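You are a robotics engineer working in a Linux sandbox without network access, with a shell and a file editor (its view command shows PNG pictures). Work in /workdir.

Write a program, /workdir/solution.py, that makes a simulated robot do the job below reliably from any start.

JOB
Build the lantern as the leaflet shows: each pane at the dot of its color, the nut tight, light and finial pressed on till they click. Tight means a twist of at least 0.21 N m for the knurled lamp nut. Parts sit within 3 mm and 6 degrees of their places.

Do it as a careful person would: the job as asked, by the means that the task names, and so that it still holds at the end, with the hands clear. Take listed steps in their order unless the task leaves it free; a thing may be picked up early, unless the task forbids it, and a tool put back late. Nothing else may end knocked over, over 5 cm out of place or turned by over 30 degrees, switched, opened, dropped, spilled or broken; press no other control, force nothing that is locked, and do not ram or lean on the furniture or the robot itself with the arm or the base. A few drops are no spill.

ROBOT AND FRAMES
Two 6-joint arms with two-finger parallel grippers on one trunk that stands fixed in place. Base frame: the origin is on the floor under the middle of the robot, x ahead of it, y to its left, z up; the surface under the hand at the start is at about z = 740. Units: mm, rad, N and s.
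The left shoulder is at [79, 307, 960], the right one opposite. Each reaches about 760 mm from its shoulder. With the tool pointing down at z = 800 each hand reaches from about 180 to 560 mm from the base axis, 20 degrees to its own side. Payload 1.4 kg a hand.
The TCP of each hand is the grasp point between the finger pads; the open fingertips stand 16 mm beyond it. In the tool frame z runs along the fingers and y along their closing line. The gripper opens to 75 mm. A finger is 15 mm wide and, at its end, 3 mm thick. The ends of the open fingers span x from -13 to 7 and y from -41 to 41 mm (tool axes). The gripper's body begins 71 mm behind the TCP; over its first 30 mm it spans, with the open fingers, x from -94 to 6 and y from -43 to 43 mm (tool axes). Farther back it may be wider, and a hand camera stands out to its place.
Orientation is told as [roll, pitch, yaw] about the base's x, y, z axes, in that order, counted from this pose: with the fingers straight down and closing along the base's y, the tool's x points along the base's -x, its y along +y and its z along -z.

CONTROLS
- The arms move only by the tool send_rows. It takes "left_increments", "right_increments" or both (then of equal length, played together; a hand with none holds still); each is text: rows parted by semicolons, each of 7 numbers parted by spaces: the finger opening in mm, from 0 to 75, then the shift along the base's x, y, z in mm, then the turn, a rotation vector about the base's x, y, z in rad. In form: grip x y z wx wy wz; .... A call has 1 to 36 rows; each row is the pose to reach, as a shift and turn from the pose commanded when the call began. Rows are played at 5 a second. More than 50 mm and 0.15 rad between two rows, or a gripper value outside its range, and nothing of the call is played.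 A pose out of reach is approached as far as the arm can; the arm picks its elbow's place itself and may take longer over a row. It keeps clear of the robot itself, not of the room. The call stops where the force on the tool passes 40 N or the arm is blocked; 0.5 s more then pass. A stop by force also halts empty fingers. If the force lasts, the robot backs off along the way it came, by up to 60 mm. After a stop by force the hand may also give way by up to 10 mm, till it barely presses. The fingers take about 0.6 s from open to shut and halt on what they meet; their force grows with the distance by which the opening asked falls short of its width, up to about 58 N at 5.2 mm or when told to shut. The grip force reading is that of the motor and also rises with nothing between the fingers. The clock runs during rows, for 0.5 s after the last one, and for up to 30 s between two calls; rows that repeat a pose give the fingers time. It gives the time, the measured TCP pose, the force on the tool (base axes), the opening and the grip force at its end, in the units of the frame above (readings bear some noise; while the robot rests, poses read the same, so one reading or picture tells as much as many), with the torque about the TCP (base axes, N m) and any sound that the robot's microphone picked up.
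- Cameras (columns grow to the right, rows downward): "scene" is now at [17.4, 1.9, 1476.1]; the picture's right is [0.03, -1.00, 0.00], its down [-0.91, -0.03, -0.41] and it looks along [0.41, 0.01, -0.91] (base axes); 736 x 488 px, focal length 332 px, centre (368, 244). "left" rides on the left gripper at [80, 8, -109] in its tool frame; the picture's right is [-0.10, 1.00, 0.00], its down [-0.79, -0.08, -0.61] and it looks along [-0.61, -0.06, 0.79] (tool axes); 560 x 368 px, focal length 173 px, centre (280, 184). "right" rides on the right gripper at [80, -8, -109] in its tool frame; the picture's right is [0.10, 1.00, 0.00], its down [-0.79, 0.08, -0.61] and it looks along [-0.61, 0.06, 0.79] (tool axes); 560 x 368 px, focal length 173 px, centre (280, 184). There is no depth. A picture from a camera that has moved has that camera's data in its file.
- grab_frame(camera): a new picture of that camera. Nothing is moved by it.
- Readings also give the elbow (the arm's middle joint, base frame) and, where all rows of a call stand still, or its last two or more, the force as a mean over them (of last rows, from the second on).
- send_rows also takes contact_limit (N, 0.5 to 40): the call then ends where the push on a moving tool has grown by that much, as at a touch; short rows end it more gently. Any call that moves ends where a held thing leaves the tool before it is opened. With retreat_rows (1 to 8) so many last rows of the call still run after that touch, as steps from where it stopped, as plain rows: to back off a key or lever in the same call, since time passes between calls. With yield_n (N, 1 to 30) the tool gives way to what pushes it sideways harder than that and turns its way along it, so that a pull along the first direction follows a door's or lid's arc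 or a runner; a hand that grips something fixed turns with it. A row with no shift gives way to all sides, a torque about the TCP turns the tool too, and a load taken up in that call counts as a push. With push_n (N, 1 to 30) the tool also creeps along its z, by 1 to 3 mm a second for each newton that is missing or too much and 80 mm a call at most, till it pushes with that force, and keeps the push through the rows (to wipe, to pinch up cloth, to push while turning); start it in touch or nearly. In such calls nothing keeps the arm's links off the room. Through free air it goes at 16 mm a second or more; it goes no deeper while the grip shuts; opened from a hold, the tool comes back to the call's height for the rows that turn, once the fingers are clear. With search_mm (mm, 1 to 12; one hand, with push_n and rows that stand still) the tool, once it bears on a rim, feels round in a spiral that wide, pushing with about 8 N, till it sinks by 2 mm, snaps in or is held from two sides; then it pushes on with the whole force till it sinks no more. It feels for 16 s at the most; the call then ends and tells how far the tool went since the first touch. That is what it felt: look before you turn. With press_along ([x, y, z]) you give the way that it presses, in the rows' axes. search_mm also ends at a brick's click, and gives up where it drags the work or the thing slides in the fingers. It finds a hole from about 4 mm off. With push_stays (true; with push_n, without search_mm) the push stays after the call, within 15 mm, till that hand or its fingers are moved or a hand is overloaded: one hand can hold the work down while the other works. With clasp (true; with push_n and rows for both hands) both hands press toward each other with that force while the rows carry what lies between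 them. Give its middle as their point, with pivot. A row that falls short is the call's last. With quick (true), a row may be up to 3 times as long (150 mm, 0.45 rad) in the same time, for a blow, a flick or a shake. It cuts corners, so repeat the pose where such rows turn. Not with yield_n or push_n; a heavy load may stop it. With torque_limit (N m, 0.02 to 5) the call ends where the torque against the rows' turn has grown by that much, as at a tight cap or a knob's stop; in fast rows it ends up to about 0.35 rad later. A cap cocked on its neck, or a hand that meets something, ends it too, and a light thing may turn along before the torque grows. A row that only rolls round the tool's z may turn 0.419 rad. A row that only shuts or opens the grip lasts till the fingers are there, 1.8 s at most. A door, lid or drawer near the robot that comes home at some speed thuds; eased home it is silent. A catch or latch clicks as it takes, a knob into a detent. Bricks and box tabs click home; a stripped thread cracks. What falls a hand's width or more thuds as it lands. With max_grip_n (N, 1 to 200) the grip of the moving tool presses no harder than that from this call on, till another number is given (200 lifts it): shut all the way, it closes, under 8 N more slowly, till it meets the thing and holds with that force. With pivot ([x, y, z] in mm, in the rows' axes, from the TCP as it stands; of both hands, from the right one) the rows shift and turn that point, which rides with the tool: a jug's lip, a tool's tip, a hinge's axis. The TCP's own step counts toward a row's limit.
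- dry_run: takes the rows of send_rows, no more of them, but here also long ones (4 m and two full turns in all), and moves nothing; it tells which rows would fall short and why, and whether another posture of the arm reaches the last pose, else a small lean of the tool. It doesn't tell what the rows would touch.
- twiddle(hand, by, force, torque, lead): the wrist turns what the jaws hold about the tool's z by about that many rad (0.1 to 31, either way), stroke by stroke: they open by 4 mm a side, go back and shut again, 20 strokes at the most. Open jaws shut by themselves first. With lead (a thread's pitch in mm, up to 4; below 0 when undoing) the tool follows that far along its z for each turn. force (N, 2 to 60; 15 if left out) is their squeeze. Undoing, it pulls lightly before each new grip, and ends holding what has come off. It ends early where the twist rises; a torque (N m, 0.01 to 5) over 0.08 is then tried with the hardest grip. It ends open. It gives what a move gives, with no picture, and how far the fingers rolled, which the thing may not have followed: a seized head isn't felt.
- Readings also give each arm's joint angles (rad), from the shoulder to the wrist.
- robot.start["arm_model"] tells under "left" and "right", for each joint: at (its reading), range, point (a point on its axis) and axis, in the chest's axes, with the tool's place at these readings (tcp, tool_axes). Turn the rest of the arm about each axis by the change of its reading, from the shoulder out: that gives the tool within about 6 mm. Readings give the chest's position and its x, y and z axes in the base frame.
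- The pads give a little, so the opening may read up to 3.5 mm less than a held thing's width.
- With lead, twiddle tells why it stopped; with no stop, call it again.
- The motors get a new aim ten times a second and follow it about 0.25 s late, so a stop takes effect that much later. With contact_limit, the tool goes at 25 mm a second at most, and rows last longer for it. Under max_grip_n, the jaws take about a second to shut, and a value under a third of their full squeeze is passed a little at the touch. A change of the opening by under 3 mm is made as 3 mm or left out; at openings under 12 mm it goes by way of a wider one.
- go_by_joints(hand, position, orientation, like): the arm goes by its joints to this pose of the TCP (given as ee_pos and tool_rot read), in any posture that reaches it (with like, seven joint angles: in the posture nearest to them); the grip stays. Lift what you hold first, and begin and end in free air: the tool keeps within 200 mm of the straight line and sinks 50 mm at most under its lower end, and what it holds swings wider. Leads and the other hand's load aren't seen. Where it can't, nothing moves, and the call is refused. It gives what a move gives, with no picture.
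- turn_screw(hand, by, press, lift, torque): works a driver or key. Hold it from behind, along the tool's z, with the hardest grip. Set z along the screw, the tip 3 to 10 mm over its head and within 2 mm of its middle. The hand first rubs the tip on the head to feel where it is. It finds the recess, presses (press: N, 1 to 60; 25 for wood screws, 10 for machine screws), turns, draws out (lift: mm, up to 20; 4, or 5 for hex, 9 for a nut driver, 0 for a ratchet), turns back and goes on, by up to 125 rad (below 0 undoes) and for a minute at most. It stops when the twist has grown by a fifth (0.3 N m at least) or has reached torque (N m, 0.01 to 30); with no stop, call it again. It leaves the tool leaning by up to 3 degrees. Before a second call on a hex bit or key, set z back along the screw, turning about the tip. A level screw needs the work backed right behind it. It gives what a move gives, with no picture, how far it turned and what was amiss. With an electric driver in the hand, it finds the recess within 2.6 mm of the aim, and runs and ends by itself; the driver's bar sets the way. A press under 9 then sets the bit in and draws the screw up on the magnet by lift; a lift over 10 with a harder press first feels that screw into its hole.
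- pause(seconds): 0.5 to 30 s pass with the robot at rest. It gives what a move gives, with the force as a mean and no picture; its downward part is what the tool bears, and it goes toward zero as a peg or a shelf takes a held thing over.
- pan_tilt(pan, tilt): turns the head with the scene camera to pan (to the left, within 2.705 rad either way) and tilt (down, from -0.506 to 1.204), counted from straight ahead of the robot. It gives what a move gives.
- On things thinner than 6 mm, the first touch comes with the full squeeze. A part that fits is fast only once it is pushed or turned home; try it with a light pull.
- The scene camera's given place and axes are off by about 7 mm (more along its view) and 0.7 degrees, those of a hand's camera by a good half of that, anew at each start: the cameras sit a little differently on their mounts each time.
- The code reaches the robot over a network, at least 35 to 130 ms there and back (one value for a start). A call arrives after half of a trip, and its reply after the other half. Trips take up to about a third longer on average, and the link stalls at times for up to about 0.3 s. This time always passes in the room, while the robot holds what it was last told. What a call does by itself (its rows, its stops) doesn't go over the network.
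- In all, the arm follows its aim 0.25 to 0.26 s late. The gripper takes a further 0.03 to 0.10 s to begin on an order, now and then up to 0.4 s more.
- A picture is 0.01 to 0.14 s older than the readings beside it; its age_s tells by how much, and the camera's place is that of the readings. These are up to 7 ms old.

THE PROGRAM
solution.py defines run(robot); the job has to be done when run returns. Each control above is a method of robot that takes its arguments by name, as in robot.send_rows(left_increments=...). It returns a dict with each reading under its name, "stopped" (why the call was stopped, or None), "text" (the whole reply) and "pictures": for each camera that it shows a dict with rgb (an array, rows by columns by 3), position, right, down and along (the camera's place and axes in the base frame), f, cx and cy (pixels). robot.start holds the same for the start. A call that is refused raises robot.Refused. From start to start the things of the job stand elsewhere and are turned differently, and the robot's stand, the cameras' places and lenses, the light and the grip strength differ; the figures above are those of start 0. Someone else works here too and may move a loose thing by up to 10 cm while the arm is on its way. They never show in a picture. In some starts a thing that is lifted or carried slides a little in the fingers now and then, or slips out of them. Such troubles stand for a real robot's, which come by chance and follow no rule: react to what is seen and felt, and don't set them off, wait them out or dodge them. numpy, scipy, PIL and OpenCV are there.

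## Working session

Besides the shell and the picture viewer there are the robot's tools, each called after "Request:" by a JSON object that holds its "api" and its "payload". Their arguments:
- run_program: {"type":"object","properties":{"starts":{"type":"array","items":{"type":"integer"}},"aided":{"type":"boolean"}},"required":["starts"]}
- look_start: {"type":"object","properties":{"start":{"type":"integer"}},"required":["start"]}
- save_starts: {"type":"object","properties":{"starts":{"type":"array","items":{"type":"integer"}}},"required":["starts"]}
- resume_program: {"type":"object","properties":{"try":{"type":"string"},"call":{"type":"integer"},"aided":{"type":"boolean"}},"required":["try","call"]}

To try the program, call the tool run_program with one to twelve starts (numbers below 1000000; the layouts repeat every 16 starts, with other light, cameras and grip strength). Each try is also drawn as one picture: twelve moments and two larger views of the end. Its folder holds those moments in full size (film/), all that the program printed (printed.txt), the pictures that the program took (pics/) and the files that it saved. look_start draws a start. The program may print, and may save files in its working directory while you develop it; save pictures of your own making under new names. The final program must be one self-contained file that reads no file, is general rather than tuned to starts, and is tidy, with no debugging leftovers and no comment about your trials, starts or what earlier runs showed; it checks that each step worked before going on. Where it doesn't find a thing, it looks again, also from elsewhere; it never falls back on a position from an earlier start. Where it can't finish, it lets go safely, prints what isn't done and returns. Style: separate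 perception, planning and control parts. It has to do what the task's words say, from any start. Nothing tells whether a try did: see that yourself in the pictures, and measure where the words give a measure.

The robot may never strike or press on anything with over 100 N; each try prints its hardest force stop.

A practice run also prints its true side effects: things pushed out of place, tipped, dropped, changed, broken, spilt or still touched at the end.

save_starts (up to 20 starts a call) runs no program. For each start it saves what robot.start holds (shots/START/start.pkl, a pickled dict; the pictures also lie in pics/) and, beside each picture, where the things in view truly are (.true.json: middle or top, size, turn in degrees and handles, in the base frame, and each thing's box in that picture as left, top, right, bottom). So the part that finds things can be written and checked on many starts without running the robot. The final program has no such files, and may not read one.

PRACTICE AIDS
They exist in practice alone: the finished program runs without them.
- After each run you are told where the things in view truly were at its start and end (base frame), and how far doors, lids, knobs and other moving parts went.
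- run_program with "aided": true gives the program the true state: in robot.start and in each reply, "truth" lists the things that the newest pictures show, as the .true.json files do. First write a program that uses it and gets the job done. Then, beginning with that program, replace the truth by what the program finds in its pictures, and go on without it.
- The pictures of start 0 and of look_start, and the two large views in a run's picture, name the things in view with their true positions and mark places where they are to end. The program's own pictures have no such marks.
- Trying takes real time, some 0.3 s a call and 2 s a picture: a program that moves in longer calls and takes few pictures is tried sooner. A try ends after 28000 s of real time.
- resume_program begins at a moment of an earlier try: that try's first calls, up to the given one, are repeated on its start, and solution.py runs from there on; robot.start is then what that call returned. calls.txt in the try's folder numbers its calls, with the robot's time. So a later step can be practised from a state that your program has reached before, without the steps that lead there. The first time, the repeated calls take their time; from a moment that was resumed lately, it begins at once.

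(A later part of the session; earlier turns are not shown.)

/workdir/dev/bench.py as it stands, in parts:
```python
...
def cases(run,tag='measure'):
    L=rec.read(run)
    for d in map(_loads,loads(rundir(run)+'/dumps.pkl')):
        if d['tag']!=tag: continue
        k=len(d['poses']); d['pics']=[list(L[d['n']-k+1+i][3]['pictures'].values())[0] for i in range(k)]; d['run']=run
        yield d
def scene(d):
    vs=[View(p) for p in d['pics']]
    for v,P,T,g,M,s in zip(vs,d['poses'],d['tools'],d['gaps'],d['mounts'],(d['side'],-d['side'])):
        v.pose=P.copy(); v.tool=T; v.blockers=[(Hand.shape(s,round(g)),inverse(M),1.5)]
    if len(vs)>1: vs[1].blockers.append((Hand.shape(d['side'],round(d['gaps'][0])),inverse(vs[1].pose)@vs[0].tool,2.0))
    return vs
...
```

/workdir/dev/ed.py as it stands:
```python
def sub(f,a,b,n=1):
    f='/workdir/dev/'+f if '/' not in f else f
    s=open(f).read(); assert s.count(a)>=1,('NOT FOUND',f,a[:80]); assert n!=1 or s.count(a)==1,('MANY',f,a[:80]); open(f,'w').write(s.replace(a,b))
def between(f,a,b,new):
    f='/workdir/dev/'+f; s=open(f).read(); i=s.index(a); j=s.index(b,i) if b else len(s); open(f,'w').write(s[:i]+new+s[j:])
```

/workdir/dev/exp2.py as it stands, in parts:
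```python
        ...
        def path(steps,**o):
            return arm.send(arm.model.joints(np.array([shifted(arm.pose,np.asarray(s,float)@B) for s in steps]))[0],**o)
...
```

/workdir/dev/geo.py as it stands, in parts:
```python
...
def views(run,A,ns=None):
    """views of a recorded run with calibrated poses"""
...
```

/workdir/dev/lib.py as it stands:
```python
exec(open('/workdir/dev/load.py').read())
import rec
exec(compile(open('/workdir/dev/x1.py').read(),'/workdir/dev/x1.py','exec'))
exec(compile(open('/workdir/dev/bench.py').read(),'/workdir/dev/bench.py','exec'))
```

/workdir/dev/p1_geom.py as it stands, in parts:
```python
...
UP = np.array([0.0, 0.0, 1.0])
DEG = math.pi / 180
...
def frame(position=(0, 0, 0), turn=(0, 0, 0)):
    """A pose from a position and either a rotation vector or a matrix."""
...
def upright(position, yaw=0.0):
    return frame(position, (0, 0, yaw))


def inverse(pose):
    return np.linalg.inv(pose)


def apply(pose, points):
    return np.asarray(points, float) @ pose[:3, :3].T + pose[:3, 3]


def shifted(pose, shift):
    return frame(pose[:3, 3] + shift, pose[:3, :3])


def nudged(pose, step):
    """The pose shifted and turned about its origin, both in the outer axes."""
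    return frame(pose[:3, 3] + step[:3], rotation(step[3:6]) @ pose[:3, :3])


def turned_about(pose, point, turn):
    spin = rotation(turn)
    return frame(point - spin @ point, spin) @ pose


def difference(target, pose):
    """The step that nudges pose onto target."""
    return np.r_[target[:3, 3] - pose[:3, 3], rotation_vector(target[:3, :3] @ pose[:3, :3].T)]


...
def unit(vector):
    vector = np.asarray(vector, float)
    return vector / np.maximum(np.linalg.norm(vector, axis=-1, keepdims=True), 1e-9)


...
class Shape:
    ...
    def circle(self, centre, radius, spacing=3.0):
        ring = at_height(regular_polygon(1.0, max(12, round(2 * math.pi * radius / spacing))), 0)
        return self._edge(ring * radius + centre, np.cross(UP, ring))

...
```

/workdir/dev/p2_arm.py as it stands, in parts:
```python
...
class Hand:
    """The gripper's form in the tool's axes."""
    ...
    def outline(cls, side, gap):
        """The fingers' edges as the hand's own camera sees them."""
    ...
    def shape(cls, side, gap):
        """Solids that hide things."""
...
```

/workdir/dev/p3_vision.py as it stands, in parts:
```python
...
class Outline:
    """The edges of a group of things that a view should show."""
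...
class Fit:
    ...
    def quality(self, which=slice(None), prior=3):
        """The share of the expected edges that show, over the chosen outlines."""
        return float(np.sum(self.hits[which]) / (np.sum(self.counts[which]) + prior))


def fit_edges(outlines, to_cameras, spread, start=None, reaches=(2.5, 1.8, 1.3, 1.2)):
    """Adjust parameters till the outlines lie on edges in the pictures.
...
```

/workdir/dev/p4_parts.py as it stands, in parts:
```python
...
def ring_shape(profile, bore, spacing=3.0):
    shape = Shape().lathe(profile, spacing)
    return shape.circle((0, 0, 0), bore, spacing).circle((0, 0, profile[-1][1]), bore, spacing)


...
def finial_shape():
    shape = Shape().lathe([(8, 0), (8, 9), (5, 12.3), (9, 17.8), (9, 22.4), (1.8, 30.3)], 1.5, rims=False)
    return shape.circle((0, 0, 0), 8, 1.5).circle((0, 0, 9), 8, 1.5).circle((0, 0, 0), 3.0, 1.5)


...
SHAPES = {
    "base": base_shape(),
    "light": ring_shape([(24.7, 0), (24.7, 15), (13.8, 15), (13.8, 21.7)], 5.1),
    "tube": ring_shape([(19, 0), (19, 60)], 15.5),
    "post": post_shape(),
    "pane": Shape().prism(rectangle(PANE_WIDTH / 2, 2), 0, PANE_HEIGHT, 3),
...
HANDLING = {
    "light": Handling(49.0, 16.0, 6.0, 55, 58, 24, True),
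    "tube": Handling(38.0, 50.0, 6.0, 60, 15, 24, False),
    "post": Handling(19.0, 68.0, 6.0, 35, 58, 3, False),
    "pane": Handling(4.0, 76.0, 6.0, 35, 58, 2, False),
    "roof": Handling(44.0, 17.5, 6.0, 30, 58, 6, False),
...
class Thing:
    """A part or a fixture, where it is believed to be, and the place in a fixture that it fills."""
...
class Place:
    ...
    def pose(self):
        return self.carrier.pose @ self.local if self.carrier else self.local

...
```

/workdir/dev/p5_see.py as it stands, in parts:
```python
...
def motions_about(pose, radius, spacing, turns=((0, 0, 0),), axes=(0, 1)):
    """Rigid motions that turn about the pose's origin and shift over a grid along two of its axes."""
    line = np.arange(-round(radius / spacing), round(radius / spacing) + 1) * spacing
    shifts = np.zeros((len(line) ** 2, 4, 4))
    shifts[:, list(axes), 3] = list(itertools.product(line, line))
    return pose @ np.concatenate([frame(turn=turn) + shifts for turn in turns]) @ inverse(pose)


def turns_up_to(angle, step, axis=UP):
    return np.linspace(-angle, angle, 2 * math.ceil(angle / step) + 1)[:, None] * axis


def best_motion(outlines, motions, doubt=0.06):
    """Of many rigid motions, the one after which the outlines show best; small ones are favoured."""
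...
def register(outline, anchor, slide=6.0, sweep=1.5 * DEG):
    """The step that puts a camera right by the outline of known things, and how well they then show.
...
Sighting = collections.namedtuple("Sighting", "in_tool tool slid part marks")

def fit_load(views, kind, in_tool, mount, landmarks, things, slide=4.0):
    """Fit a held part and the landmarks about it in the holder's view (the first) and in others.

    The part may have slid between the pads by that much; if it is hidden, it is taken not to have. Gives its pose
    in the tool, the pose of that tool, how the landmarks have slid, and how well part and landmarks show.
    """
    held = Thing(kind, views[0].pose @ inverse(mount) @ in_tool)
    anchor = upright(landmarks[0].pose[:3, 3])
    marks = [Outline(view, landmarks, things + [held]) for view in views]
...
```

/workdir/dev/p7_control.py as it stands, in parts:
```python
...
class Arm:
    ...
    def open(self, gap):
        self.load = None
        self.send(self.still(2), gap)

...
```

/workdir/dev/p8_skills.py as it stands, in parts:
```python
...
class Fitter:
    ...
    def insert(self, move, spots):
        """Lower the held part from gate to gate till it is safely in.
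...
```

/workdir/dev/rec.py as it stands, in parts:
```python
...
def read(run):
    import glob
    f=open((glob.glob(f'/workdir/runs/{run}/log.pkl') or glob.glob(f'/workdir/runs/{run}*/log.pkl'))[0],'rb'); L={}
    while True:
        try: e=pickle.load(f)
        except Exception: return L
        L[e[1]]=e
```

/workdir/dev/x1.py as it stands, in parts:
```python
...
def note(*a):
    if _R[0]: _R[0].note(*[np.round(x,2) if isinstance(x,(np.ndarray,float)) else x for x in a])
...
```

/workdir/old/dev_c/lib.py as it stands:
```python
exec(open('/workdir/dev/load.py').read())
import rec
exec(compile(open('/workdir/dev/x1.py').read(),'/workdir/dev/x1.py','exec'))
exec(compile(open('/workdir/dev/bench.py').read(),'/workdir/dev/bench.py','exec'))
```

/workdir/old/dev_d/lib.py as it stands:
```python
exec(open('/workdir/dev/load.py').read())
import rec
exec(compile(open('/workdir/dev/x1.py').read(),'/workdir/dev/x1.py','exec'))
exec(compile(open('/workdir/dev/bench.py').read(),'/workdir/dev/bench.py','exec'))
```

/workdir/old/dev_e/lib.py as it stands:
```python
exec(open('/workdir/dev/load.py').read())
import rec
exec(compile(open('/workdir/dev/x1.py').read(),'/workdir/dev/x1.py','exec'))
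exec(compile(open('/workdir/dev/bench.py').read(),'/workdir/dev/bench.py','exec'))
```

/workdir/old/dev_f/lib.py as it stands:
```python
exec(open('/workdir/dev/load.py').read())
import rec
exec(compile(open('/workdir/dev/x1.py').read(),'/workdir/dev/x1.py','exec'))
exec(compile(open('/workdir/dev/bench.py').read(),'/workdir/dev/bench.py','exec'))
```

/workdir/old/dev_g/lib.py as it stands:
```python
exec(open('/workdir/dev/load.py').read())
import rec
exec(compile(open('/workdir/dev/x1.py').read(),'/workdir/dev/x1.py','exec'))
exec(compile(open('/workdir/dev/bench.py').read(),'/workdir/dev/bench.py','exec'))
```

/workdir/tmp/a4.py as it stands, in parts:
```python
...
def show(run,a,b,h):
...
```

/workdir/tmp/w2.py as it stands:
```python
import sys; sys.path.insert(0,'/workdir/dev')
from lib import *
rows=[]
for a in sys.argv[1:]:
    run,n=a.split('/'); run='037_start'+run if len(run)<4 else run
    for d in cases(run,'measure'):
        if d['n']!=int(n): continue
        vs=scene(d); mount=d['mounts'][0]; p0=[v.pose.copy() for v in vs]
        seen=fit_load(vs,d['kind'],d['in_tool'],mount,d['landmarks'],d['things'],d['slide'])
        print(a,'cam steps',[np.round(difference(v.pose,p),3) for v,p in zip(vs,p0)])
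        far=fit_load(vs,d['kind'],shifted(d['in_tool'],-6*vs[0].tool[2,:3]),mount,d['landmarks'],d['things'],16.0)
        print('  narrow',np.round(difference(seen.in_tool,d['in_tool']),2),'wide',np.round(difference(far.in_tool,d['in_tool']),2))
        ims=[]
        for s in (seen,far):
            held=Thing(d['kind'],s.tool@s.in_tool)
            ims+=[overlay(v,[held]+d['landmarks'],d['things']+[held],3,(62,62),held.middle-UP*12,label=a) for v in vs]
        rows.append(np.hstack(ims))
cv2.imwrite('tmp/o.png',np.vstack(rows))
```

```bash
cd /workdir; cat tmp/w1?.txt | awk '{m=($10>$6)?$10:$6; printf "%.2f %.2f %s %s %s %s\n", m/$8, m, $1,$2,$3,$4}' | sort -n | head -32; python tmp/w2.py 51/85 50/690 52/686 48/643
```

```text
0.51 0.31 037_start46 508 nut 2
0.58 0.38 037_start45 217 post 2
0.59 0.37 037_start45 180 post 2
0.60 0.40 037_start45 203 post 2
0.61 0.38 037_start48 643 finial 2
0.62 0.40 037_start45 210 post 2
0.62 0.40 037_start45 213 post 2
0.63 0.43 037_start45 192 post 2
0.65 0.43 037_start45 197 post 2
0.68 0.46 037_start45 188 post 2
0.69 0.45 037_start50 61 light 2
0.69 0.48 037_start51 53 light 2
0.70 0.49 037_start44 60 light 2
0.70 0.50 037_start51 57 light 2
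0.71 0.44 037_start52 538 cap 2
0.71 0.45 037_start52 53 light 2
0.71 0.49 037_start51 61 light 2
0.72 0.52 037_start54 53 light 2
0.72 0.58 037_start45 104 tube 2
0.74 0.51 037_start52 60 light 2
0.74 0.52 037_start44 64 light 2
0.75 0.50 037_start52 63 light 2
0.75 0.56 037_start44 91 tube 2
0.75 0.60 037_start45 101 tube 2
0.76 0.47 037_start43 236 post 2
0.76 0.51 037_start54 65 light 2
0.76 0.52 037_start46 53 light 2
0.76 0.53 037_start49 89 tube 2
0.76 0.55 037_start54 56 light 2
0.77 0.47 037_start54 478 nut 2
0.77 0.50 037_start44 569 bead 2
0.78 0.47 037_start48 153 post 2
51/85 cam steps [array([-1.578, -0.494, -0.054,  0.001,  0.006,  0.007]), array([-2.718, -3.597,  2.507,  0.003,  0.006, -0.008])]
  narrow [ 1.6   0.28 -0.75 -0.    0.01  0.  ] wide [ 2.56  0.01 -6.83  0.16 -0.    0.09]
50/690 cam steps [array([ 0.712, -2.166, -1.365,  0.006, -0.004, -0.001]), array([ 0.012,  0.41 , -2.128, -0.005, -0.006,  0.001])]
  narrow [-1.42  0.42  1.2  -0.01  0.    0.01] wide [ 2.61 -0.   -3.35  0.    0.33 -0.  ]
52/686 cam steps [array([ 3.716, -3.226,  1.723,  0.023, -0.004,  0.005]), array([ 0.038,  1.435, -0.162,  0.   , -0.004, -0.   ])]
  narrow [-0.07  0.51  0.45 -0.    0.    0.  ] wide [ 2.45  0.88 -6.47 -0.    0.37  0.01]
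48/643 cam steps [array([ 0.551, -2.175, -0.923,  0.004, -0.003,  0.   ]), array([ 0.837,  0.911, -1.306, -0.003, -0.003, -0.   ])]
  narrow [ 0.48 -0.14 -1.95 -0.    0.01  0.  ] wide [11.97  0.34  1.43 -0.    0.16  0.  ]
```

View /workdir/tmp/o.png

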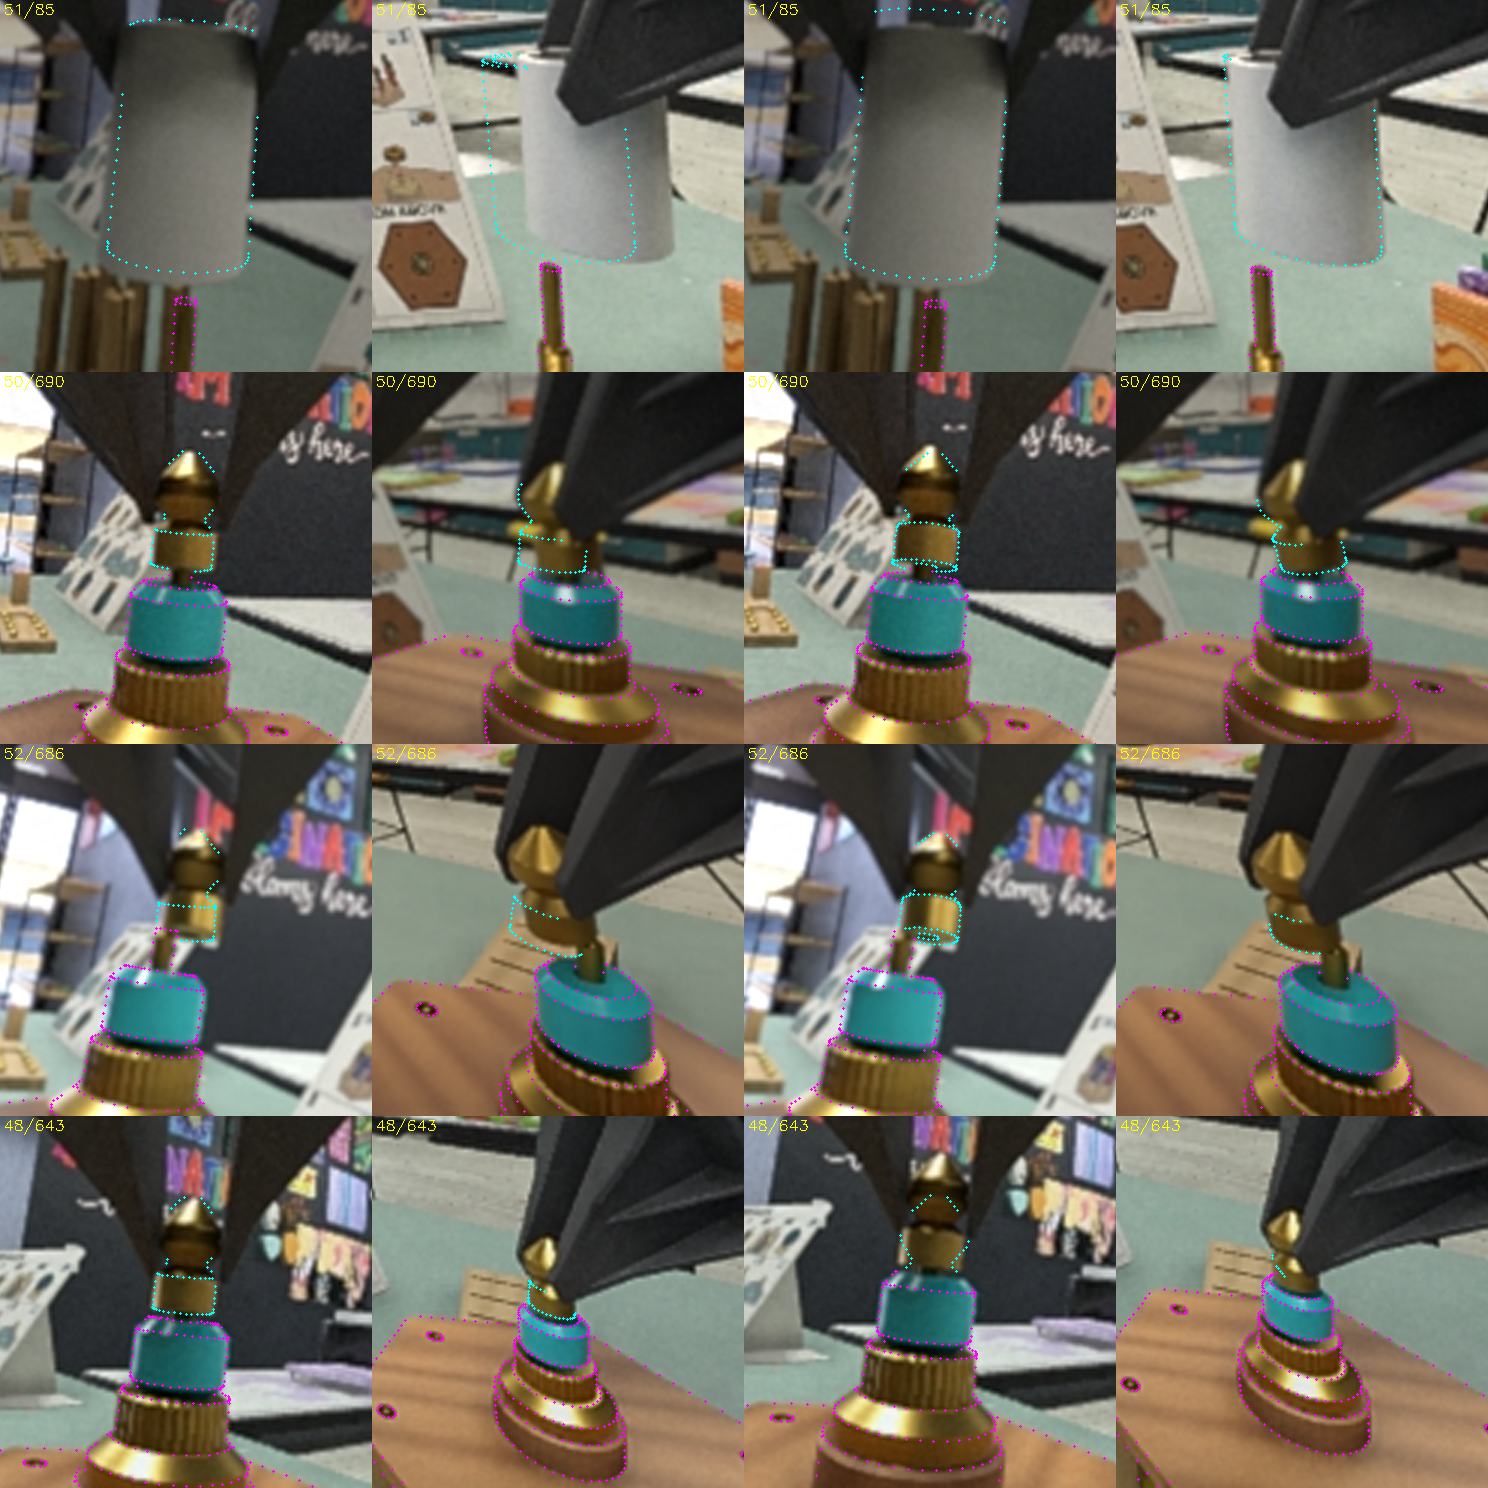

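```bash
cd /workdir; for f in $(grep -l "has left the" runs/*/trace.txt); do echo $f; sed 's/  */ /g' $f | grep -B5 -A4 "TROUBLE.*has left the" | grep -E "shut|go \[|stopped|measure|search|sank|TROUB" | cut -c1-130; done 2>&1 | head -70; ls runs | wc -l
```

```text
runs/031_start16/trace.txt
[432] shut [ 0.74 -2.08 1.48] F [-0.6 0.2 12.8] T [-0.01 0.18 0.08] gap 38.0/58 
[433] go [('left', 2, 10), ('right', 2, 23)]
[434] stopped: stopped in row 4 (right hand): the held thing left the tool; the commanded pose is now the measured one
[434] TROUBLE the cap has left the right hand
[436] go [('right', 2, 18)]
[438] search cap [0.72] [243. -81.94 740. ]
runs/031_start21/trace.txt
[548] shut [0.36 1.09 0.42] F [-2.6 3.1 21.2] T [ 0. -0.02 -0.11] gap 38.6/54 
[549] go [('left', 2, 9), ('right', 2, 24)]
[550] stopped: stopped in row 7 (right hand): the held thing left the tool; the commanded pose is now the measured one
[550] TROUBLE the cap has left the right hand
[552] go [('right', 2, 16)]
[554] search cap [0.52] [ 382.81 -291.27 740. ]
runs/032_start30/trace.txt
[76] go [('right', 2, 19), ('left', 2, 28)]
[82] shut [-1.8 0.83 -0.21] F [-0.8 2.4 2.5] T [ 0.12 -0.03 0.04] gap 36.5/16 
[83] stopped: stopped in row 6 (left hand): the held thing left the tool; the commanded pose is now the measured one
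[83] TROUBLE the tube has left the left hand
[85] go [('left', 1, 23), ('right', 1, 17)]
[87] search tube [0.75, 0.14, 0.14, 0.11] [ 236.88 -279.52 740. ]
runs/037_start45/trace.txt
[401] go [('right', 2, 22)]
[407] shut [-0.44 -0.28 0.25] F [-2.5 -0.8 3.2] T [ 0.07 0.04 -0.01] gap 25.0/53 
[408] stopped: stopped in row 5 (right hand): the held thing left the tool; the commanded pose is now the measured one
[408] TROUBLE the nut has left the right hand
[410] go [('right', 1, 3)]
[412] search nut [0.66, 0.01] [ 342.09 -136.2 740. ]
runs/037_start48/trace.txt
[459] shut [-0.3 -0.33 1.31] F [ 1.3 -1.3 7.3] T [ 0.1 0.05 -0.09] gap 38.1/58 
[460] go [('right', 1, 6), ('left', 3, 17)]
[461] stopped: stopped in row 5 (left hand): the held thing left the tool; the commanded pose is now the measured one
[461] TROUBLE the cap has left the left hand
[463] go [('left', 1, 16), ('right', 2, 15)]
[465] search cap [0.67] [205.14 -99.49 740. ]
runs/037_start53/trace.txt
[407] shut [-0.21 -0.61 0.71] F [-1.1 1.4 6.8] T [-0.08 0.13 -0.05] gap 44.4/54 
[408] go [('right', 1, 12), ('left', 2, 21)]
[409] stopped: stopped in row 6 (left hand): the held thing left the tool; the commanded pose is now the measured one
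[409] TROUBLE the roof has left the left hand
[411] go [('left', 1, 11), ('right', 1, 15)]
[414] search roof [0.69, 0.1] [411.96 215.29 740. ]
105
```

```bash
cd /workdir; cat dev/ed.py; mkdir -p old/dev_h; cp dev/*.py old/dev_h/; PYTHONPATH=dev python - <<'E'
from ed import *
s=open('dev/p5_see.py').read()
i=s.index('def fit_load(')
s=s[:i]+'''def slips(tool, held):
    """Sets of motions that a held part may have made between the pads, the likelier sets first."""
    pinch, closing, size = tool @ frame(Hand.PINCH), np.array([0.0, 1.0, 0.0]), held.shape.radius
    step = np.clip(1.2 / size, 1.5 * DEG, 4 * DEG)
    for shift, turn, sag in ((2.5, 3, 0), (8, 6, 0), (12, 3, 12), (7, 27, 0)):
        turns = turns_up_to(turn * DEG * (size > 30 or turn > 10), step, closing)
        yield frame(-UP * sag) @ motions_about(pinch, shift, 0.8 if shift * turn < 30 else 1.0, turns, (0, 2))
    if 2 < HANDLING[held.kind].turns <= 6:
        yield motions_about(pinch, 6, 1.0, turns_up_to(21 * DEG, step, tool[:3, :3].T @ held.pose[:3, 2]), (0, 2))


def fit_load(views, kind, in_tool, mount, landmarks, things):
    """Fit a held part and the landmarks about it in the holder's view (the first) and in others.

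    The part may have slid between the pads; if it is hidden, it is taken not to have. Gives its pose in the tool,
    the pose of that tool, how the landmarks have slid, and how well part and landmarks show.
    """
    held = Thing(kind, views[0].pose @ inverse(mount) @ in_tool)
    anchor, count, large = upright(landmarks[0].pose[:3, 3]), len(views), held.shape.radius > 30
    marks = [Outline(view, landmarks, things + [held]) for view in views]
    steps, qualities = zip(*(register(outline, anchor) for outline in marks))
    reckoned = [view.pose for view in views]
    for view, step in zip(views, steps):
        view.pose = nudged(view.pose, step)
    tool = views[0].pose @ inverse(mount)
    held.pose = tool @ in_tool
    unmoved = [Outline(view, [held], things) for view in views]
    if sum(len(outline.points) for outline in unmoved) < (45 if large else 20):
        return Sighting(in_tool, tool, np.eye(4), 1.0, min(qualities))

    def refined(pose):
        def unpack(values):
            grasp = turned_about(shifted(inverse(tool) @ pose, values[:3]), Hand.PINCH, values[3:6])
            slid = anchor @ upright((*values[6:8], 0), values[8]) @ inverse(anchor)
            return grasp, slid, [nudged(camera, step) for camera, step in zip(reckoned, values[9:].reshape(-1, 6))]

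        def to_cameras(values):
            grasp, slid, cameras = unpack(values)
            motion = cameras[0] @ inverse(pose @ inverse(grasp) @ mount)
            return [inverse(camera) @ motion for camera in cameras] + [inverse(camera) @ slid for camera in cameras]

        spread = np.r_[2.0, 0.5, 2.0, 0.015, 0.06 if large else 0.02, 0.015, 2.0, 2.0, 0.02,
                       np.tile([1.0, 1.0, 1.0, 0.005, 0.005, 0.005], count)]
        fit = fit_edges([Outline(view, [Thing(kind, pose)], things) for view in views] + marks, to_cameras,
                        spread, np.r_[np.zeros(9), np.ravel(steps)])
        grasp, slid, cameras = unpack(fit.values)
        shown = [fit.quality(k) for k in range(2 * count)]
        note('   fit', np.array(shown), fit.counts, difference(grasp, in_tool))
        return Sighting(grasp, cameras[0] @ inverse(mount), slid, fit.quality(slice(count)), min(shown[count:])), min(shown[:count])

    best = None
    for rank, motions in enumerate(slips(tool, held)):
        seen, worst = refined(best_motion(unmoved, motions, 0.05) @ held.pose)
        if best is None or seen.part > best.part + 0.025 * min(rank, 3):
            best = seen
            if worst > 0.5 and seen.part > 0.85 * seen.marks:
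                break
    return best
'''
open('dev/p5_see.py','w').write(s)
sub('p4_parts.py','''    return shape.circle((0, 0, 0), 8, 1.5).circle((0, 0, 9), 8, 1.5).circle((0, 0, 0), 3.0, 1.5)''','''    return shape.circle((0, 0, 0), 8, 1.5).circle((0, 0, 9), 8, 1.5).circle((0, 0, 22.4), 9, 1.5).circle((0, 0, 0), 3.0, 1.5)''')
E
cat > tmp/w1.py <<'E'
import sys; sys.path.insert(0,'/workdir/dev')
from lib import *
import time,lib
OLD={}
for f in 'ab':
    for l in open(f'tmp/w1{f}.txt'):
        w=l.split(); OLD[w[0],int(w[1])]=(float(w[5]),float(w[9]))
only=sys.argv[1].split(',')
for run in sys.argv[2:]:
    run='037_start'+run
    for d in cases(run,'measure'):
        if only!=['all'] and d['kind'] not in only: continue
        if only==['all'] and (run,d['n']) not in OLD: continue
        vs=scene(d); mount=d['mounts'][0]; log=[]
        lib.note=lambda *a: log.append(a)
        t=time.time(); seen=fit_load(vs,d['kind'],d['in_tool'],mount,d['landmarks'],d['things'])
        p=HANDLING[d['kind']].height*UP
        print(run[-2:],d['n'],d['kind'],'new %.2f marks %.2f old %.2f %.2f'%(seen.part,seen.marks,*OLD.get((run,d['n']),(0,0))),np.round(apply(seen.in_tool,p)-apply(d['in_tool'],p),1),np.round(difference(seen.in_tool,d['in_tool'])[3:]/DEG),len(log),'%.1fs'%(time.time()-t),
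              ' '.join('%.2f'%(np.dot(a[1][:len(vs)],a[2][:len(vs)])/a[2][:len(vs)].sum()) for a in log),flush=True)
E
(python tmp/w1.py all 45 43 44 46 47 48 > tmp/w2a.txt 2>&1 &) ; timeout 570 python tmp/w1.py all 52 49 50 51 53 54 > tmp/w2b.txt 2>&1; sleep 5; wc -l tmp/w2?.txt; tail -3 tmp/w2a.txt;  cat tmp/w2?.txt | sed 's/\[ */[/g; s/  */ /g' | awk '$5<$10-0.03 || $5>$10+0.04 || $5<0.65*$7 || $5>$9+0.1' | cut -c1-150
```

```text
def sub(f,a,b,n=1):
    f='/workdir/dev/'+f if '/' not in f else f
    s=open(f).read(); assert s.count(a)>=1,('NOT FOUND',f,a[:80]); assert n!=1 or s.count(a)==1,('MANY',f,a[:80]); open(f,'w').write(s.replace(a,b))
def between(f,a,b,new):
    f='/workdir/dev/'+f; s=open(f).read(); i=s.index(a); j=s.index(b,i) if b else len(s); open(f,'w').write(s[:i]+new+s[j:])
   88 tmp/w2a.txt
  105 tmp/w2b.txt
  193 total
48 476 cap new 0.54 marks 0.60 old 0.54 0.53 [-0.3 -0.1 -0.2] [-0. -0. -0.] 4 0.3s 0.53 0.53 0.53 0.50
48 480 cap new 0.54 marks 0.63 old 0.54 0.54 [ 0.1  0.  -0.1] [-0.  0. -0.] 1 0.1s 0.52
48 643 finial new 0.47 marks 0.63 old 0.38 0.32 [ 0.6  0.4 -2. ] [-0.  0.  0.] 4 0.3s 0.46 0.45 0.43 0.48
45 70 light new 0.68 marks 0.77 old 0.68 0.62 [0.2 -0. -0.4] [0. 0. -0.] 1 0.1s 0.67
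45 101 tube new 0.65 marks 0.80 old 0.60 0.59 [-0.1 0. -0.4] [0. -1. -0.] 4 0.3s 0.64 0.64 0.64 0.58
45 104 tube new 0.66 marks 0.81 old 0.58 0.54 [-0.5 -0.1 1.4] [0. 2. -0.] 4 0.3s 0.65 0.64 0.63 0.64
45 172 post new 0.57 marks 0.68 old 0.43 0.62 [8.3 -0.3 7.1] [-1. 4. 0.] 5 0.6s 0.42 0.56 0.60 0.48 0.44
45 180 post new 0.30 marks 0.63 old 0.22 0.37 [6.1 -0.1 -2.8] [0. 6. -1.] 5 0.7s 0.22 0.30 0.32 0.30 0.30
45 188 post new 0.43 marks 0.67 old 0.36 0.46 [1.1 0.1 -5.7] [0. 5. 0.] 5 0.6s 0.36 0.43 0.37 0.48 0.34
45 192 post new 0.44 marks 0.68 old 0.36 0.43 [6.4 -0. -4. ] [0. 6. 0.] 5 0.6s 0.35 0.44 0.41 0.42 0.34
45 197 post new 0.37 marks 0.66 old 0.37 0.43 [1. 0.3 1. ] [0. 1. 1.] 5 0.6s 0.37 0.39 0.38 0.42 0.39
45 203 post new 0.34 marks 0.67 old 0.34 0.40 [-0.1 0. 0. ] [0. 0. 0.] 5 0.6s 0.34 0.34 0.34 0.39 0.34
45 210 post new 0.33 marks 0.64 old 0.33 0.40 [0.1 -0. -0.2] [0. -0. 0.] 5 0.6s 0.33 0.33 0.32 0.33 0.33
45 213 post new 0.40 marks 0.65 old 0.33 0.40 [5.9 -0.3 -7.2] [0. 5. -0.] 5 0.6s 0.32 0.40 0.34 0.38 0.32
45 217 post new 0.32 marks 0.66 old 0.32 0.38 [0.1 0. -0.2] [0. -0. 0.] 5 0.6s 0.31 0.32 0.32 0.33 0.31
45 535 finial new 0.78 marks 0.55 old 0.50 0.41 [1. -0.2 -1.6] [-0. 11. -0.] 4 0.2s 0.41 0.49 0.22 0.77
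43 88 tube new 0.62 marks 0.63 old 0.56 0.57 [0. -0.1 -0.2] [0. -0. -0.] 1 0.1s 0.60
43 139 post new 0.54 marks 0.62 old 0.54 0.58 [-0.5 -0. -0.3] [-1. 0. 0.] 5 0.7s 0.53 0.53 0.53 0.55 0.53
43 671 finial new 0.52 marks 0.62 old 0.52 0.66 [-1.7 0.3 1.4] [-0. 0. -0.] 4 0.2s 0.51 0.51 0.51 0.51
44 464 nut new 0.61 marks 0.65 old 0.52 0.34 [2.2 0.1 -3.8] [0. 4. -0.] 4 0.3s 0.51 0.51 0.52 0.59
44 471 nut new 0.50 marks 0.65 old 0.50 0.54 [-0.2 0. 0.2] [0. 0. -0.] 4 0.3s 0.49 0.49 0.51 0.47
44 572 bead new 0.58 marks 0.66 old 0.50 0.52 [1.2 -0.1 -2. ] [0. -0. -0.] 2 0.2s 0.49 0.57
46 505 nut new 0.57 marks 0.60 old 0.36 0.57 [3.3 0.4 -4.1] [0. 3. -0.] 4 0.3s 0.31 0.31 0.32 0.55
46 508 nut new 0.55 marks 0.60 old 0.30 0.31 [3.9 0.5 -5.7] [-0. 0. 0.] 4 0.3s 0.28 0.54 0.30 0.54
46 511 nut new 0.59 marks 0.60 old 0.31 0.56 [3.9 -0.1 -6.1] [0. 1. -0.] 2 0.2s 0.49 0.58
47 65 light new 0.58 marks 0.66 old 0.59 0.53 [-0.2 0. 0.3] [-0. -0. 0.] 1 0.1s 0.57
48 67 light new 0.55 marks 0.65 old 0.57 0.61 [0.1 -0.1 0.2] [-0. 0. 0.] 4 0.3s 0.55 0.51 0.55 0.57
48 643 finial new 0.47 marks 0.63 old 0.38 0.32 [0.6 0.4 -2. ] [-0. 0. 0.] 4 0.3s 0.46 0.45 0.43 0.48
52 56 light new 0.56 marks 0.69 old 0.56 0.44 [0.6 -0.1 -0.2] [-0. -1. 0.] 4 0.3s 0.55 0.54 0.54 0.54
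52 60 light new 0.50 marks 0.69 old 0.51 0.44 [-0.9 0. 0.4] [-0. -1. 0.] 4 0.3s 0.49 0.43 0.46 0.43
52 85 tube new 0.41 marks 0.42 old 0.42 0.48 [2.6 0.1 -7.3] [-0. 1. 0.] 4 0.4s 0.37 0.40 0.41 0.42
52 391 pane new 0.57 marks 0.40 old 0.31 0.56 [1.1 -0.1 7.3] [-0. -21. -0.] 4 0.6s 0.28 0.28 0.29 0.56
52 398 pane new 0.64 marks 0.52 old 0.33 0.65 [1.5 0.1 7.4] [0. -18. -0.] 4 0.5s 0.31 0.36 0.36 0.63
52 406 pane new 0.61 marks 0.48 old 0.33 0.61 [3.2 -0.1 7. ] [0. -19. -1.] 4 0.5s 0.33 0.37 0.37 0.60
52 411 pane new 0.52 marks 0.47 old 0.33 0.57 [3.5 -0.1 6.1] [-0. -19. -1.] 4 0.5s 0.33 0.36 0.35 0.51
52 416 pane new 0.60 marks 0.48 old 0.30 0.61 [2.4 0.2 6.4] [-1. -17. -1.] 4 0.5s 0.29 0.36 0.37 0.59
52 523 cap new 0.49 marks 0.61 old 0.49 0.53 [2.2 0.1 -1.9] [-0. 2. 0.] 4 0.3s 0.48 0.50 0.46 0.52
52 631 bead new 0.45 marks 0.56 old 0.44 0.49 [1.1 0.2 -4.3] [0. 0. 0.] 4 0.3s 0.44 0.43 0.45 0.43
52 686 finial new 0.42 marks 0.47 old 0.30 0.55 [-0.5 0.2 -0.3] [-0. 20. 0.] 4 0.2s 0.27 0.27 0.30 0.41
52 695 finial new 0.39 marks 0.50 old 0.40 0.44 [0.2 -0.6 0.6] [0. -2. -1.] 4 0.3s 0.39 0.38 0.38 0.43
52 712 finial new 0.53 marks 0.49 old 0.29 0.52 [0.3 0.3 -0. ] [-0. 7. 0.] 4 0.3s 0.32 0.34 0.30 0.51
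49 58 light new 0.57 marks 0.68 old 0.57 0.63 [-0. 0. -0.4] [0. -1. -0.] 4 0.3s 0.56 0.56 0.56 0.54
49 86 tube new 0.51 marks 0.69 old 0.51 0.56 [1.2 0. -1.8] [0. 0. -0.] 4 0.3s 0.49 0.49 0.49 0.49
49 478 nut new 0.47 marks 0.60 old 0.43 0.53 [1.7 0.3 -2.3] [0. 2. 0.] 4 0.3s 0.46 0.43 0.36 0.52
49 481 nut new 0.53 marks 0.62 old 0.53 0.58 [0.2 -0. -0.3] [-0. 1. 0.] 4 0.3s 0.52 0.52 0.51 0.52
50 160 post new 0.49 marks 0.54 old 0.49 0.53 [-0.9 -0.1 -0.6] [-0. -0. 0.] 5 0.7s 0.48 0.48 0.48 0.48 0.51
50 527 nut new 0.49 marks 0.59 old 0.38 0.50 [1.3 0.4 -2.4] [-0. 2. 0.] 4 0.3s 0.37 0.48 0.41 0.49
51 85 tube new 0.33 marks 0.53 old 0.33 0.45 [1.2 0.1 -0.1] [-0. 1. 0.] 4 0.3s 0.32 0.29 0.27 0.31
51 88 tube new 0.58 marks 0.53 old 0.32 0.56 [1.2 -0.2 -3.5] [-0. -1. 0.] 1 0.1s 0.57
51 477 cap new 0.49 marks 0.60 old 0.49 0.38 [0.1 0.1 0.1] [-0. 1. 0.] 4 0.3s 0.48 0.35 0.35 0.35
51 497 nut new 0.50 marks 0.62 old 0.50 0.41 [2. 0.2 -2.1] [-0. 1. 0.] 4 0.3s 0.48 0.45 0.32 0.45
51 500 nut new 0.48 marks 0.63 old 0.48 0.56 [-1. 0.2 1.8] [-0. 1. 0.] 4 0.3s 0.47 0.44 0.44 0.54
53 60 light new 0.58 marks 0.68 old 0.58 0.53 [-0.2 -0. 0.3] [0. -0. -0.] 4 0.3s 0.57 0.57 0.57 0.57
53 441 roof new 0.69 marks 0.50 old 0.28 0.69 [1. -0. 1.6] [2. 0. 4.] 5 0.8s 0.27 0.28 0.26 0.28 0.68
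53 495 nut new 0.63 marks 0.64 old 0.49 0.64 [1. 0.1 -3.1] [0. 3. -0.] 4 0.3s 0.47 0.47 0.45 0.61
53 498 nut new 0.58 marks 0.62 old 0.46 0.61 [1.8 0.1 -3. ] [-0. 1. 0.] 4 0.3s 0.57 0.59 0.53 0.59
54 71 light new 0.56 marks 0.51 old 0.43 0.48 [-1.1 -0.2 0.1] [0. 2. -0.] 1 0.1s 0.54
54 226 post new 0.57 marks 0.63 old 0.57 0.50 [0.1 -0.1 -0. ] [0. -0. 0.] 1 0.1s 0.56
54 478 nut new 0.50 marks 0.61 old 0.47 0.34 [1.4 0.2 0.6] [0. 1. -0.] 4 0.3s 0.48 0.47 0.47 0.47
54 490 nut new 0.45 marks 0.63 old 0.45 0.49 [-0.1 0.1 0.1] [0. 0. -0.] 4 0.3s 0.44 0.44 0.45 0.44
54 495 nut new 0.54 marks 0.63 old 0.52 0.58 [1.6 -0.2 -2.6] [0. 1. -0.] 4 0.3s 0.53 0.55 0.51 0.55
54 602 bead new 0.49 marks 0.61 old 0.49 0.53 [-0.3 0. 0.5] [0. 0. -0.] 4 0.3s 0.49 0.49 0.49 0.49
```

```bash
cd /workdir; PYTHONPATH=dev python - <<'E'
from ed import *
between('p5_see.py','''        shown = [fit.quality(k)''',None,'''        note('   fit', np.array([fit.quality(k) for k in range(2 * count)]), fit.counts, difference(grasp, in_tool))
        return Sighting(grasp, cameras[0] @ inverse(mount), slid, fit.quality(slice(count)),
                        min(fit.quality(k) for k in range(count, 2 * count)))

    def likeliest(poses, doubts):
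        return max(zip(map(refined, poses), doubts), key=lambda pair: pair[0].part - pair[1])[0]

    guesses = [best_motion(unmoved, motions, 0.05) @ held.pose for motions in slips(tool, held)]
    pose = tool @ likeliest(guesses, (0.0, 0.015, 0.04, 0.04, 0.04)).in_tool
    ray, depths = unit(apply(pose, held.shape.middle) - views[0].pose[:3, 3]), np.array([0, -2.5, 2.5, -5, 5, -7.5])
    return likeliest([shifted(pose, ray * depth) for depth in depths[:1 if count == 1 else None]], 0.006 * np.abs(depths))
''')
E
(python tmp/w1.py all 45 43 44 46 47 48 > tmp/w2a.txt 2>&1 &) ; timeout 570 python tmp/w1.py all 52 49 50 51 53 54 > tmp/w2b.txt 2>&1; sleep 5; wc -l tmp/w2?.txt;  cat tmp/w2?.txt | sed 's/\[ */[/g; s/  */ /g' | awk '$5<$10-0.03 || $5<0.7*$7 || $5>$9+0.07' | cut -c1-150
```

```text
   88 tmp/w2a.txt
  105 tmp/w2b.txt
  193 total
45 101 tube new 0.67 marks 0.80 old 0.60 0.59 [-0.1 0. -0.5] [0. -1. -0.] 10 0.5s 0.64 0.64 0.64 0.58 0.50 0.65 0.49 0.46 0.39 0.43
45 104 tube new 0.65 marks 0.81 old 0.58 0.54 [-0.5 -0.1 1.4] [-0. 2. 0.] 10 0.5s 0.65 0.64 0.63 0.64 0.51 0.64 0.50 0.56 0.48 0.34
45 172 post new 0.60 marks 0.68 old 0.43 0.62 [9.5 -0.3 7.3] [-0. 2. 0.] 11 0.9s 0.42 0.56 0.60 0.48 0.44 0.59 0.56 0.60 0.57 0.60 0.55
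45 180 post new 0.39 marks 0.63 old 0.22 0.37 [7.8 0.1 -4.5] [1. 7. -1.] 11 0.9s 0.22 0.30 0.32 0.30 0.30 0.35 0.38 0.34 0.36 0.37 0.37
45 188 post new 0.52 marks 0.68 old 0.36 0.46 [3. 0.3 2.1] [1. 16. 1.] 11 0.8s 0.36 0.43 0.37 0.48 0.34 0.49 0.48 0.50 0.44 0.52 0.39
45 192 post new 0.45 marks 0.68 old 0.36 0.43 [6.6 -0. -4.3] [1. 7. 0.] 11 0.8s 0.35 0.44 0.41 0.42 0.34 0.44 0.42 0.42 0.40 0.41 0.36
45 197 post new 0.47 marks 0.66 old 0.37 0.43 [0.7 0.2 -5.4] [1. 30. 0.] 11 0.8s 0.37 0.39 0.38 0.42 0.39 0.43 0.39 0.47 0.41 0.48 0.42
45 203 post new 0.42 marks 0.67 old 0.34 0.40 [6.2 -0.3 -6.8] [0. 13. -0.] 11 0.9s 0.34 0.34 0.34 0.39 0.34 0.41 0.41 0.39 0.36 0.36 0.37
45 210 post new 0.33 marks 0.64 old 0.33 0.40 [0.1 -0. -0.3] [0. -1. 0.] 11 1.1s 0.33 0.33 0.32 0.33 0.33 0.32 0.31 0.34 0.33 0.34 0.33
45 213 post new 0.42 marks 0.65 old 0.33 0.40 [6. -0.3 -7.3] [0. 5. -0.] 11 0.9s 0.32 0.40 0.34 0.38 0.32 0.42 0.41 0.40 0.36 0.35 0.35
45 217 post new 0.32 marks 0.66 old 0.32 0.38 [0.3 -0. -0.5] [0. -0. 0.] 11 0.9s 0.31 0.32 0.32 0.33 0.31 0.32 0.31 0.33 0.31 0.33 0.30
45 535 finial new 0.79 marks 0.55 old 0.50 0.41 [1. -0.2 -1.7] [-0. 11. -0.] 10 0.4s 0.41 0.49 0.22 0.77 0.77 0.77 0.56 0.59 0.58 0.58
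43 671 finial new 0.53 marks 0.63 old 0.52 0.66 [-1.7 0.4 1.4] [-1. 0. -0.] 10 0.4s 0.51 0.51 0.51 0.51 0.51 0.33 0.35 0.38 0.37 0.31
44 464 nut new 0.60 marks 0.65 old 0.52 0.34 [2.2 0.2 -3.8] [0. 4. -0.] 10 0.4s 0.51 0.51 0.52 0.59 0.59 0.59 0.56 0.58 0.56 0.40
44 572 bead new 0.59 marks 0.66 old 0.50 0.52 [1.3 -0.1 -2.2] [0. -0. -0.] 10 0.5s 0.49 0.57 0.57 0.57 0.58 0.56 0.48 0.52 0.46 0.36
46 505 nut new 0.57 marks 0.60 old 0.36 0.57 [3.1 0.5 -3.9] [0. 2. -0.] 10 0.5s 0.31 0.31 0.32 0.55 0.56 0.57 0.55 0.51 0.49 0.42
46 508 nut new 0.62 marks 0.61 old 0.30 0.31 [5.4 0.2 -8.3] [0. 1. -0.] 10 0.5s 0.28 0.54 0.30 0.54 0.53 0.60 0.52 0.61 0.43 0.60
46 511 nut new 0.58 marks 0.60 old 0.31 0.56 [4. -0.1 -6.1] [1. 1. -0.] 10 0.5s 0.49 0.58 0.50 0.49 0.56 0.56 0.53 0.56 0.51 0.52
48 67 light new 0.57 marks 0.65 old 0.57 0.61 [0. -0.1 0.2] [-0. 0. 0.] 10 0.7s 0.55 0.51 0.55 0.57 0.57 0.57 0.58 0.35 0.44 0.34
48 643 finial new 0.46 marks 0.62 old 0.38 0.32 [0.4 0.5 -1.9] [-0. 0. 1.] 10 0.7s 0.46 0.45 0.43 0.48 0.45 0.43 0.42 0.32 0.37 0.37
52 391 pane new 0.56 marks 0.40 old 0.31 0.56 [1. -0.2 7.3] [-0. -21. -0.] 10 0.9s 0.28 0.28 0.29 0.56 0.56 0.56 0.51 0.48 0.43 0.39
52 398 pane new 0.65 marks 0.52 old 0.33 0.65 [1.6 0.1 7.5] [0. -18. -0.] 10 1.0s 0.31 0.36 0.36 0.63 0.64 0.61 0.62 0.38 0.45 0.38
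52 406 pane new 0.62 marks 0.48 old 0.33 0.61 [3.1 0. 7.1] [0. -19. -1.] 10 0.9s 0.33 0.37 0.37 0.60 0.62 0.55 0.57 0.52 0.42 0.37
52 411 pane new 0.57 marks 0.47 old 0.33 0.57 [3.2 0.1 6.9] [0. -18. -1.] 10 0.8s 0.33 0.36 0.35 0.51 0.56 0.54 0.55 0.41 0.41 0.33
52 416 pane new 0.61 marks 0.48 old 0.30 0.61 [2.5 0.3 6.5] [-1. -17. -1.] 10 0.8s 0.29 0.36 0.37 0.59 0.60 0.55 0.55 0.35 0.53 0.39
52 686 finial new 0.49 marks 0.49 old 0.30 0.55 [-0.9 0.5 0.3] [-0. 20. 1.] 10 0.6s 0.27 0.27 0.30 0.41 0.45 0.43 0.47 0.35 0.39 0.29
52 712 finial new 0.52 marks 0.50 old 0.29 0.52 [0.2 0.3 0.1] [-0. 7. 1.] 10 0.5s 0.32 0.34 0.30 0.51 0.51 0.51 0.52 0.34 0.43 0.35
49 86 tube new 0.51 marks 0.68 old 0.51 0.56 [1.5 0. -2. ] [0. 0. -0.] 10 0.5s 0.49 0.49 0.49 0.49 0.50 0.29 0.50 0.19 0.26 0.22
49 478 nut new 0.53 marks 0.59 old 0.43 0.53 [2.9 0.2 -4.5] [0. 4. -0.] 10 0.4s 0.46 0.43 0.36 0.52 0.52 0.51 0.46 0.48 0.45 0.35
50 61 light new 0.45 marks 0.65 old 0.45 0.43 [-0.5 -0.2 0.7] [-0. 0. -0.] 10 0.6s 0.45 0.44 0.44 0.43 0.44 0.37 0.43 0.30 0.44 0.30
50 527 nut new 0.51 marks 0.59 old 0.38 0.50 [1.5 0.6 -2.8] [0. 3. 0.] 10 0.4s 0.37 0.48 0.41 0.49 0.49 0.50 0.41 0.38 0.38 0.35
50 690 finial new 0.42 marks 0.54 old 0.42 0.47 [-2.3 0.6 3.1] [-0. 0. 0.] 10 0.5s 0.41 0.43 0.41 0.45 0.41 0.40 0.39 0.36 0.31 0.39
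51 53 light new 0.47 marks 0.70 old 0.48 0.44 [-2.6 -0.1 4.6] [-1. 1. 1.] 10 0.4s 0.29 0.47 0.47 0.49 0.47 0.35 0.48 0.37 0.49 0.35
51 85 tube new 0.50 marks 0.50 old 0.33 0.45 [3.2 -0.2 -4.6] [-0. -0. 0.] 10 0.5s 0.32 0.29 0.27 0.31 0.31 0.36 0.26 0.40 0.23 0.48
51 88 tube new 0.56 marks 0.53 old 0.32 0.56 [1.2 -0.3 -3.5] [-0. -1. 0.] 10 0.5s 0.57 0.55 0.55 0.55 0.55 0.55 0.34 0.40 0.27 0.23
51 183 post new 0.55 marks 0.65 old 0.56 0.59 [0.1 0. 0. ] [0. 0. 0.] 11 0.9s 0.55 0.55 0.56 0.55 0.58 0.55 0.54 0.49 0.42 0.41 0.31
51 443 roof new 0.58 marks 0.51 old 0.48 0.55 [0. -0.1 -0. ] [0. -0. 0.] 11 1.1s 0.56 0.56 0.53 0.56 0.56 0.47 0.58 0.44 0.34 0.24 0.24
51 500 nut new 0.57 marks 0.63 old 0.48 0.56 [-0.5 0.3 0.6] [1. 3. -0.] 10 0.5s 0.47 0.44 0.44 0.54 0.54 0.56 0.47 0.44 0.40 0.43
53 441 roof new 0.69 marks 0.50 old 0.28 0.69 [1. -0. 1.6] [2. 0. 4.] 11 1.1s 0.27 0.28 0.26 0.28 0.68 0.64 0.69 0.61 0.28 0.24 0.28
53 495 nut new 0.66 marks 0.63 old 0.49 0.64 [0.9 0.2 -2.9] [0. 3. -0.] 10 0.6s 0.47 0.47 0.45 0.61 0.61 0.61 0.64 0.60 0.52 0.61
53 498 nut new 0.63 marks 0.61 old 0.46 0.61 [2.1 0. -3.5] [0. 2. -0.] 10 0.4s 0.57 0.59 0.53 0.59 0.59 0.61 0.58 0.60 0.47 0.59
53 501 nut new 0.63 marks 0.64 old 0.54 0.58 [1.5 -0.2 -2.8] [0. 2. -0.] 10 0.5s 0.53 0.56 0.53 0.56 0.55 0.57 0.51 0.61 0.52 0.60
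53 593 bead new 0.64 marks 0.62 old 0.50 0.51 [1.7 0.1 -3. ] [0. 0. 0.] 10 0.5s 0.52 0.49 0.51 0.48 0.51 0.58 0.51 0.58 0.53 0.63
54 71 light new 0.59 marks 0.52 old 0.43 0.48 [-1.3 -0. 0.4] [0. 2. -0.] 10 0.5s 0.54 0.54 0.40 0.44 0.54 0.55 0.55 0.48 0.57 0.40
54 478 nut new 0.59 marks 0.61 old 0.47 0.34 [4.5 -0.2 -4.7] [0. 1. -0.] 10 0.5s 0.48 0.47 0.47 0.47 0.48 0.50 0.44 0.57 0.29 0.58
54 484 nut new 0.63 marks 0.62 old 0.53 0.50 [2.9 -0.2 -4.6] [0. 1. -0.] 10 0.6s 0.52 0.52 0.51 0.52 0.54 0.61 0.49 0.62 0.37 0.60
```

```bash
cd /workdir; cat > tmp/w4.py <<'E'
import sys; sys.path.insert(0,'/workdir/dev')
from lib import *
import lib
def shape(kind,dr,dz0,dz1):
    P={'nut':([(13.9,0),(13.9,10.8)],5.1,2.0),'cap':([(20,0),(20,5),(15.1,9.8)],5.1,3.0),'bead':([(9.3,0),(12,2.8),(12,14.8),(9.2,18)],3.1,2.0),'tube':([(19,0),(19,60)],15.5,3.0)}[kind]
    top=P[0][-1][1]
    return ring_shape([(r+dr,z*(top+dz1)/top) for r,z in P[0]],P[1],P[2])
for kind in sys.argv[1:]:
    C=[]
    for r in range(43,55):
        ds=[d for d in cases('037_start%d'%r,'measure') if d['kind']==kind][:2]
        C+=ds
    for dr,dz in ((0,0),(-0.2,0),(-0.4,0),(-0.6,0),(-0.3,-0.4),(-0.3,0.4)):
        SHAPES[kind]=shape(kind,dr,0,dz); q=[];dd=[]
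        for d in C:
            vs=scene(d); seen=fit_load(vs,kind,d['in_tool'],d['mounts'][0],d['landmarks'],d['things']); q.append(seen.part)
            if d['slide']==6: dd.append((seen.in_tool-d['in_tool'])[:3,3]@unit(d['in_tool'][:3,3]-d['mounts'][0][:3,3]))
        print(kind,dr,dz,'%.3f'%np.mean(q),'along %.1f sd %.1f'%(np.mean(dd),np.std(dd)),flush=True)
E
(python tmp/w4.py nut tube > tmp/w4a.txt 2>&1 &) ; python tmp/w4.py cap bead; sleep 10; cat tmp/w4a.txt
```

```text
cap 0 0 0.570 along -2.0 sd 1.1
cap -0.2 0 0.586 along -2.1 sd 1.1
cap -0.4 0 0.586 along -2.1 sd 1.0
cap -0.6 0 0.573 along -2.2 sd 1.0
cap -0.3 -0.4 0.589 along -2.2 sd 1.0
cap -0.3 0.4 0.558 along -2.0 sd 1.0
bead 0 0 0.567 along -2.5 sd 1.2
bead -0.2 0 0.604 along -3.0 sd 0.7
bead -0.4 0 0.604 along -3.0 sd 0.6
bead -0.6 0 0.593 along -3.3 sd 0.7
bead -0.3 -0.4 0.604 along -3.5 sd 0.8
bead -0.3 0.4 0.584 along -2.3 sd 1.1
nut 0 0 0.622 along -4.1 sd 1.2
nut -0.2 0 0.630 along -4.1 sd 1.1
nut -0.4 0 0.617 along -4.1 sd 1.2
nut -0.6 0 0.604 along -4.0 sd 1.1
nut -0.3 -0.4 0.609 along -4.1 sd 1.3
nut -0.3 0.4 0.614 along -4.0 sd 1.0
tube 0 0 0.590 along -2.3 sd 2.0
tube -0.2 0 0.578 along -3.0 sd 2.5
tube -0.4 0 0.538 along -3.2 sd 1.8
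tube -0.6 0 0.497 along -3.1 sd 2.0
tube -0.3 -0.4 0.584 along -2.8 sd 1.7
tube -0.3 0.4 0.545 along -3.3 sd 2.4
```

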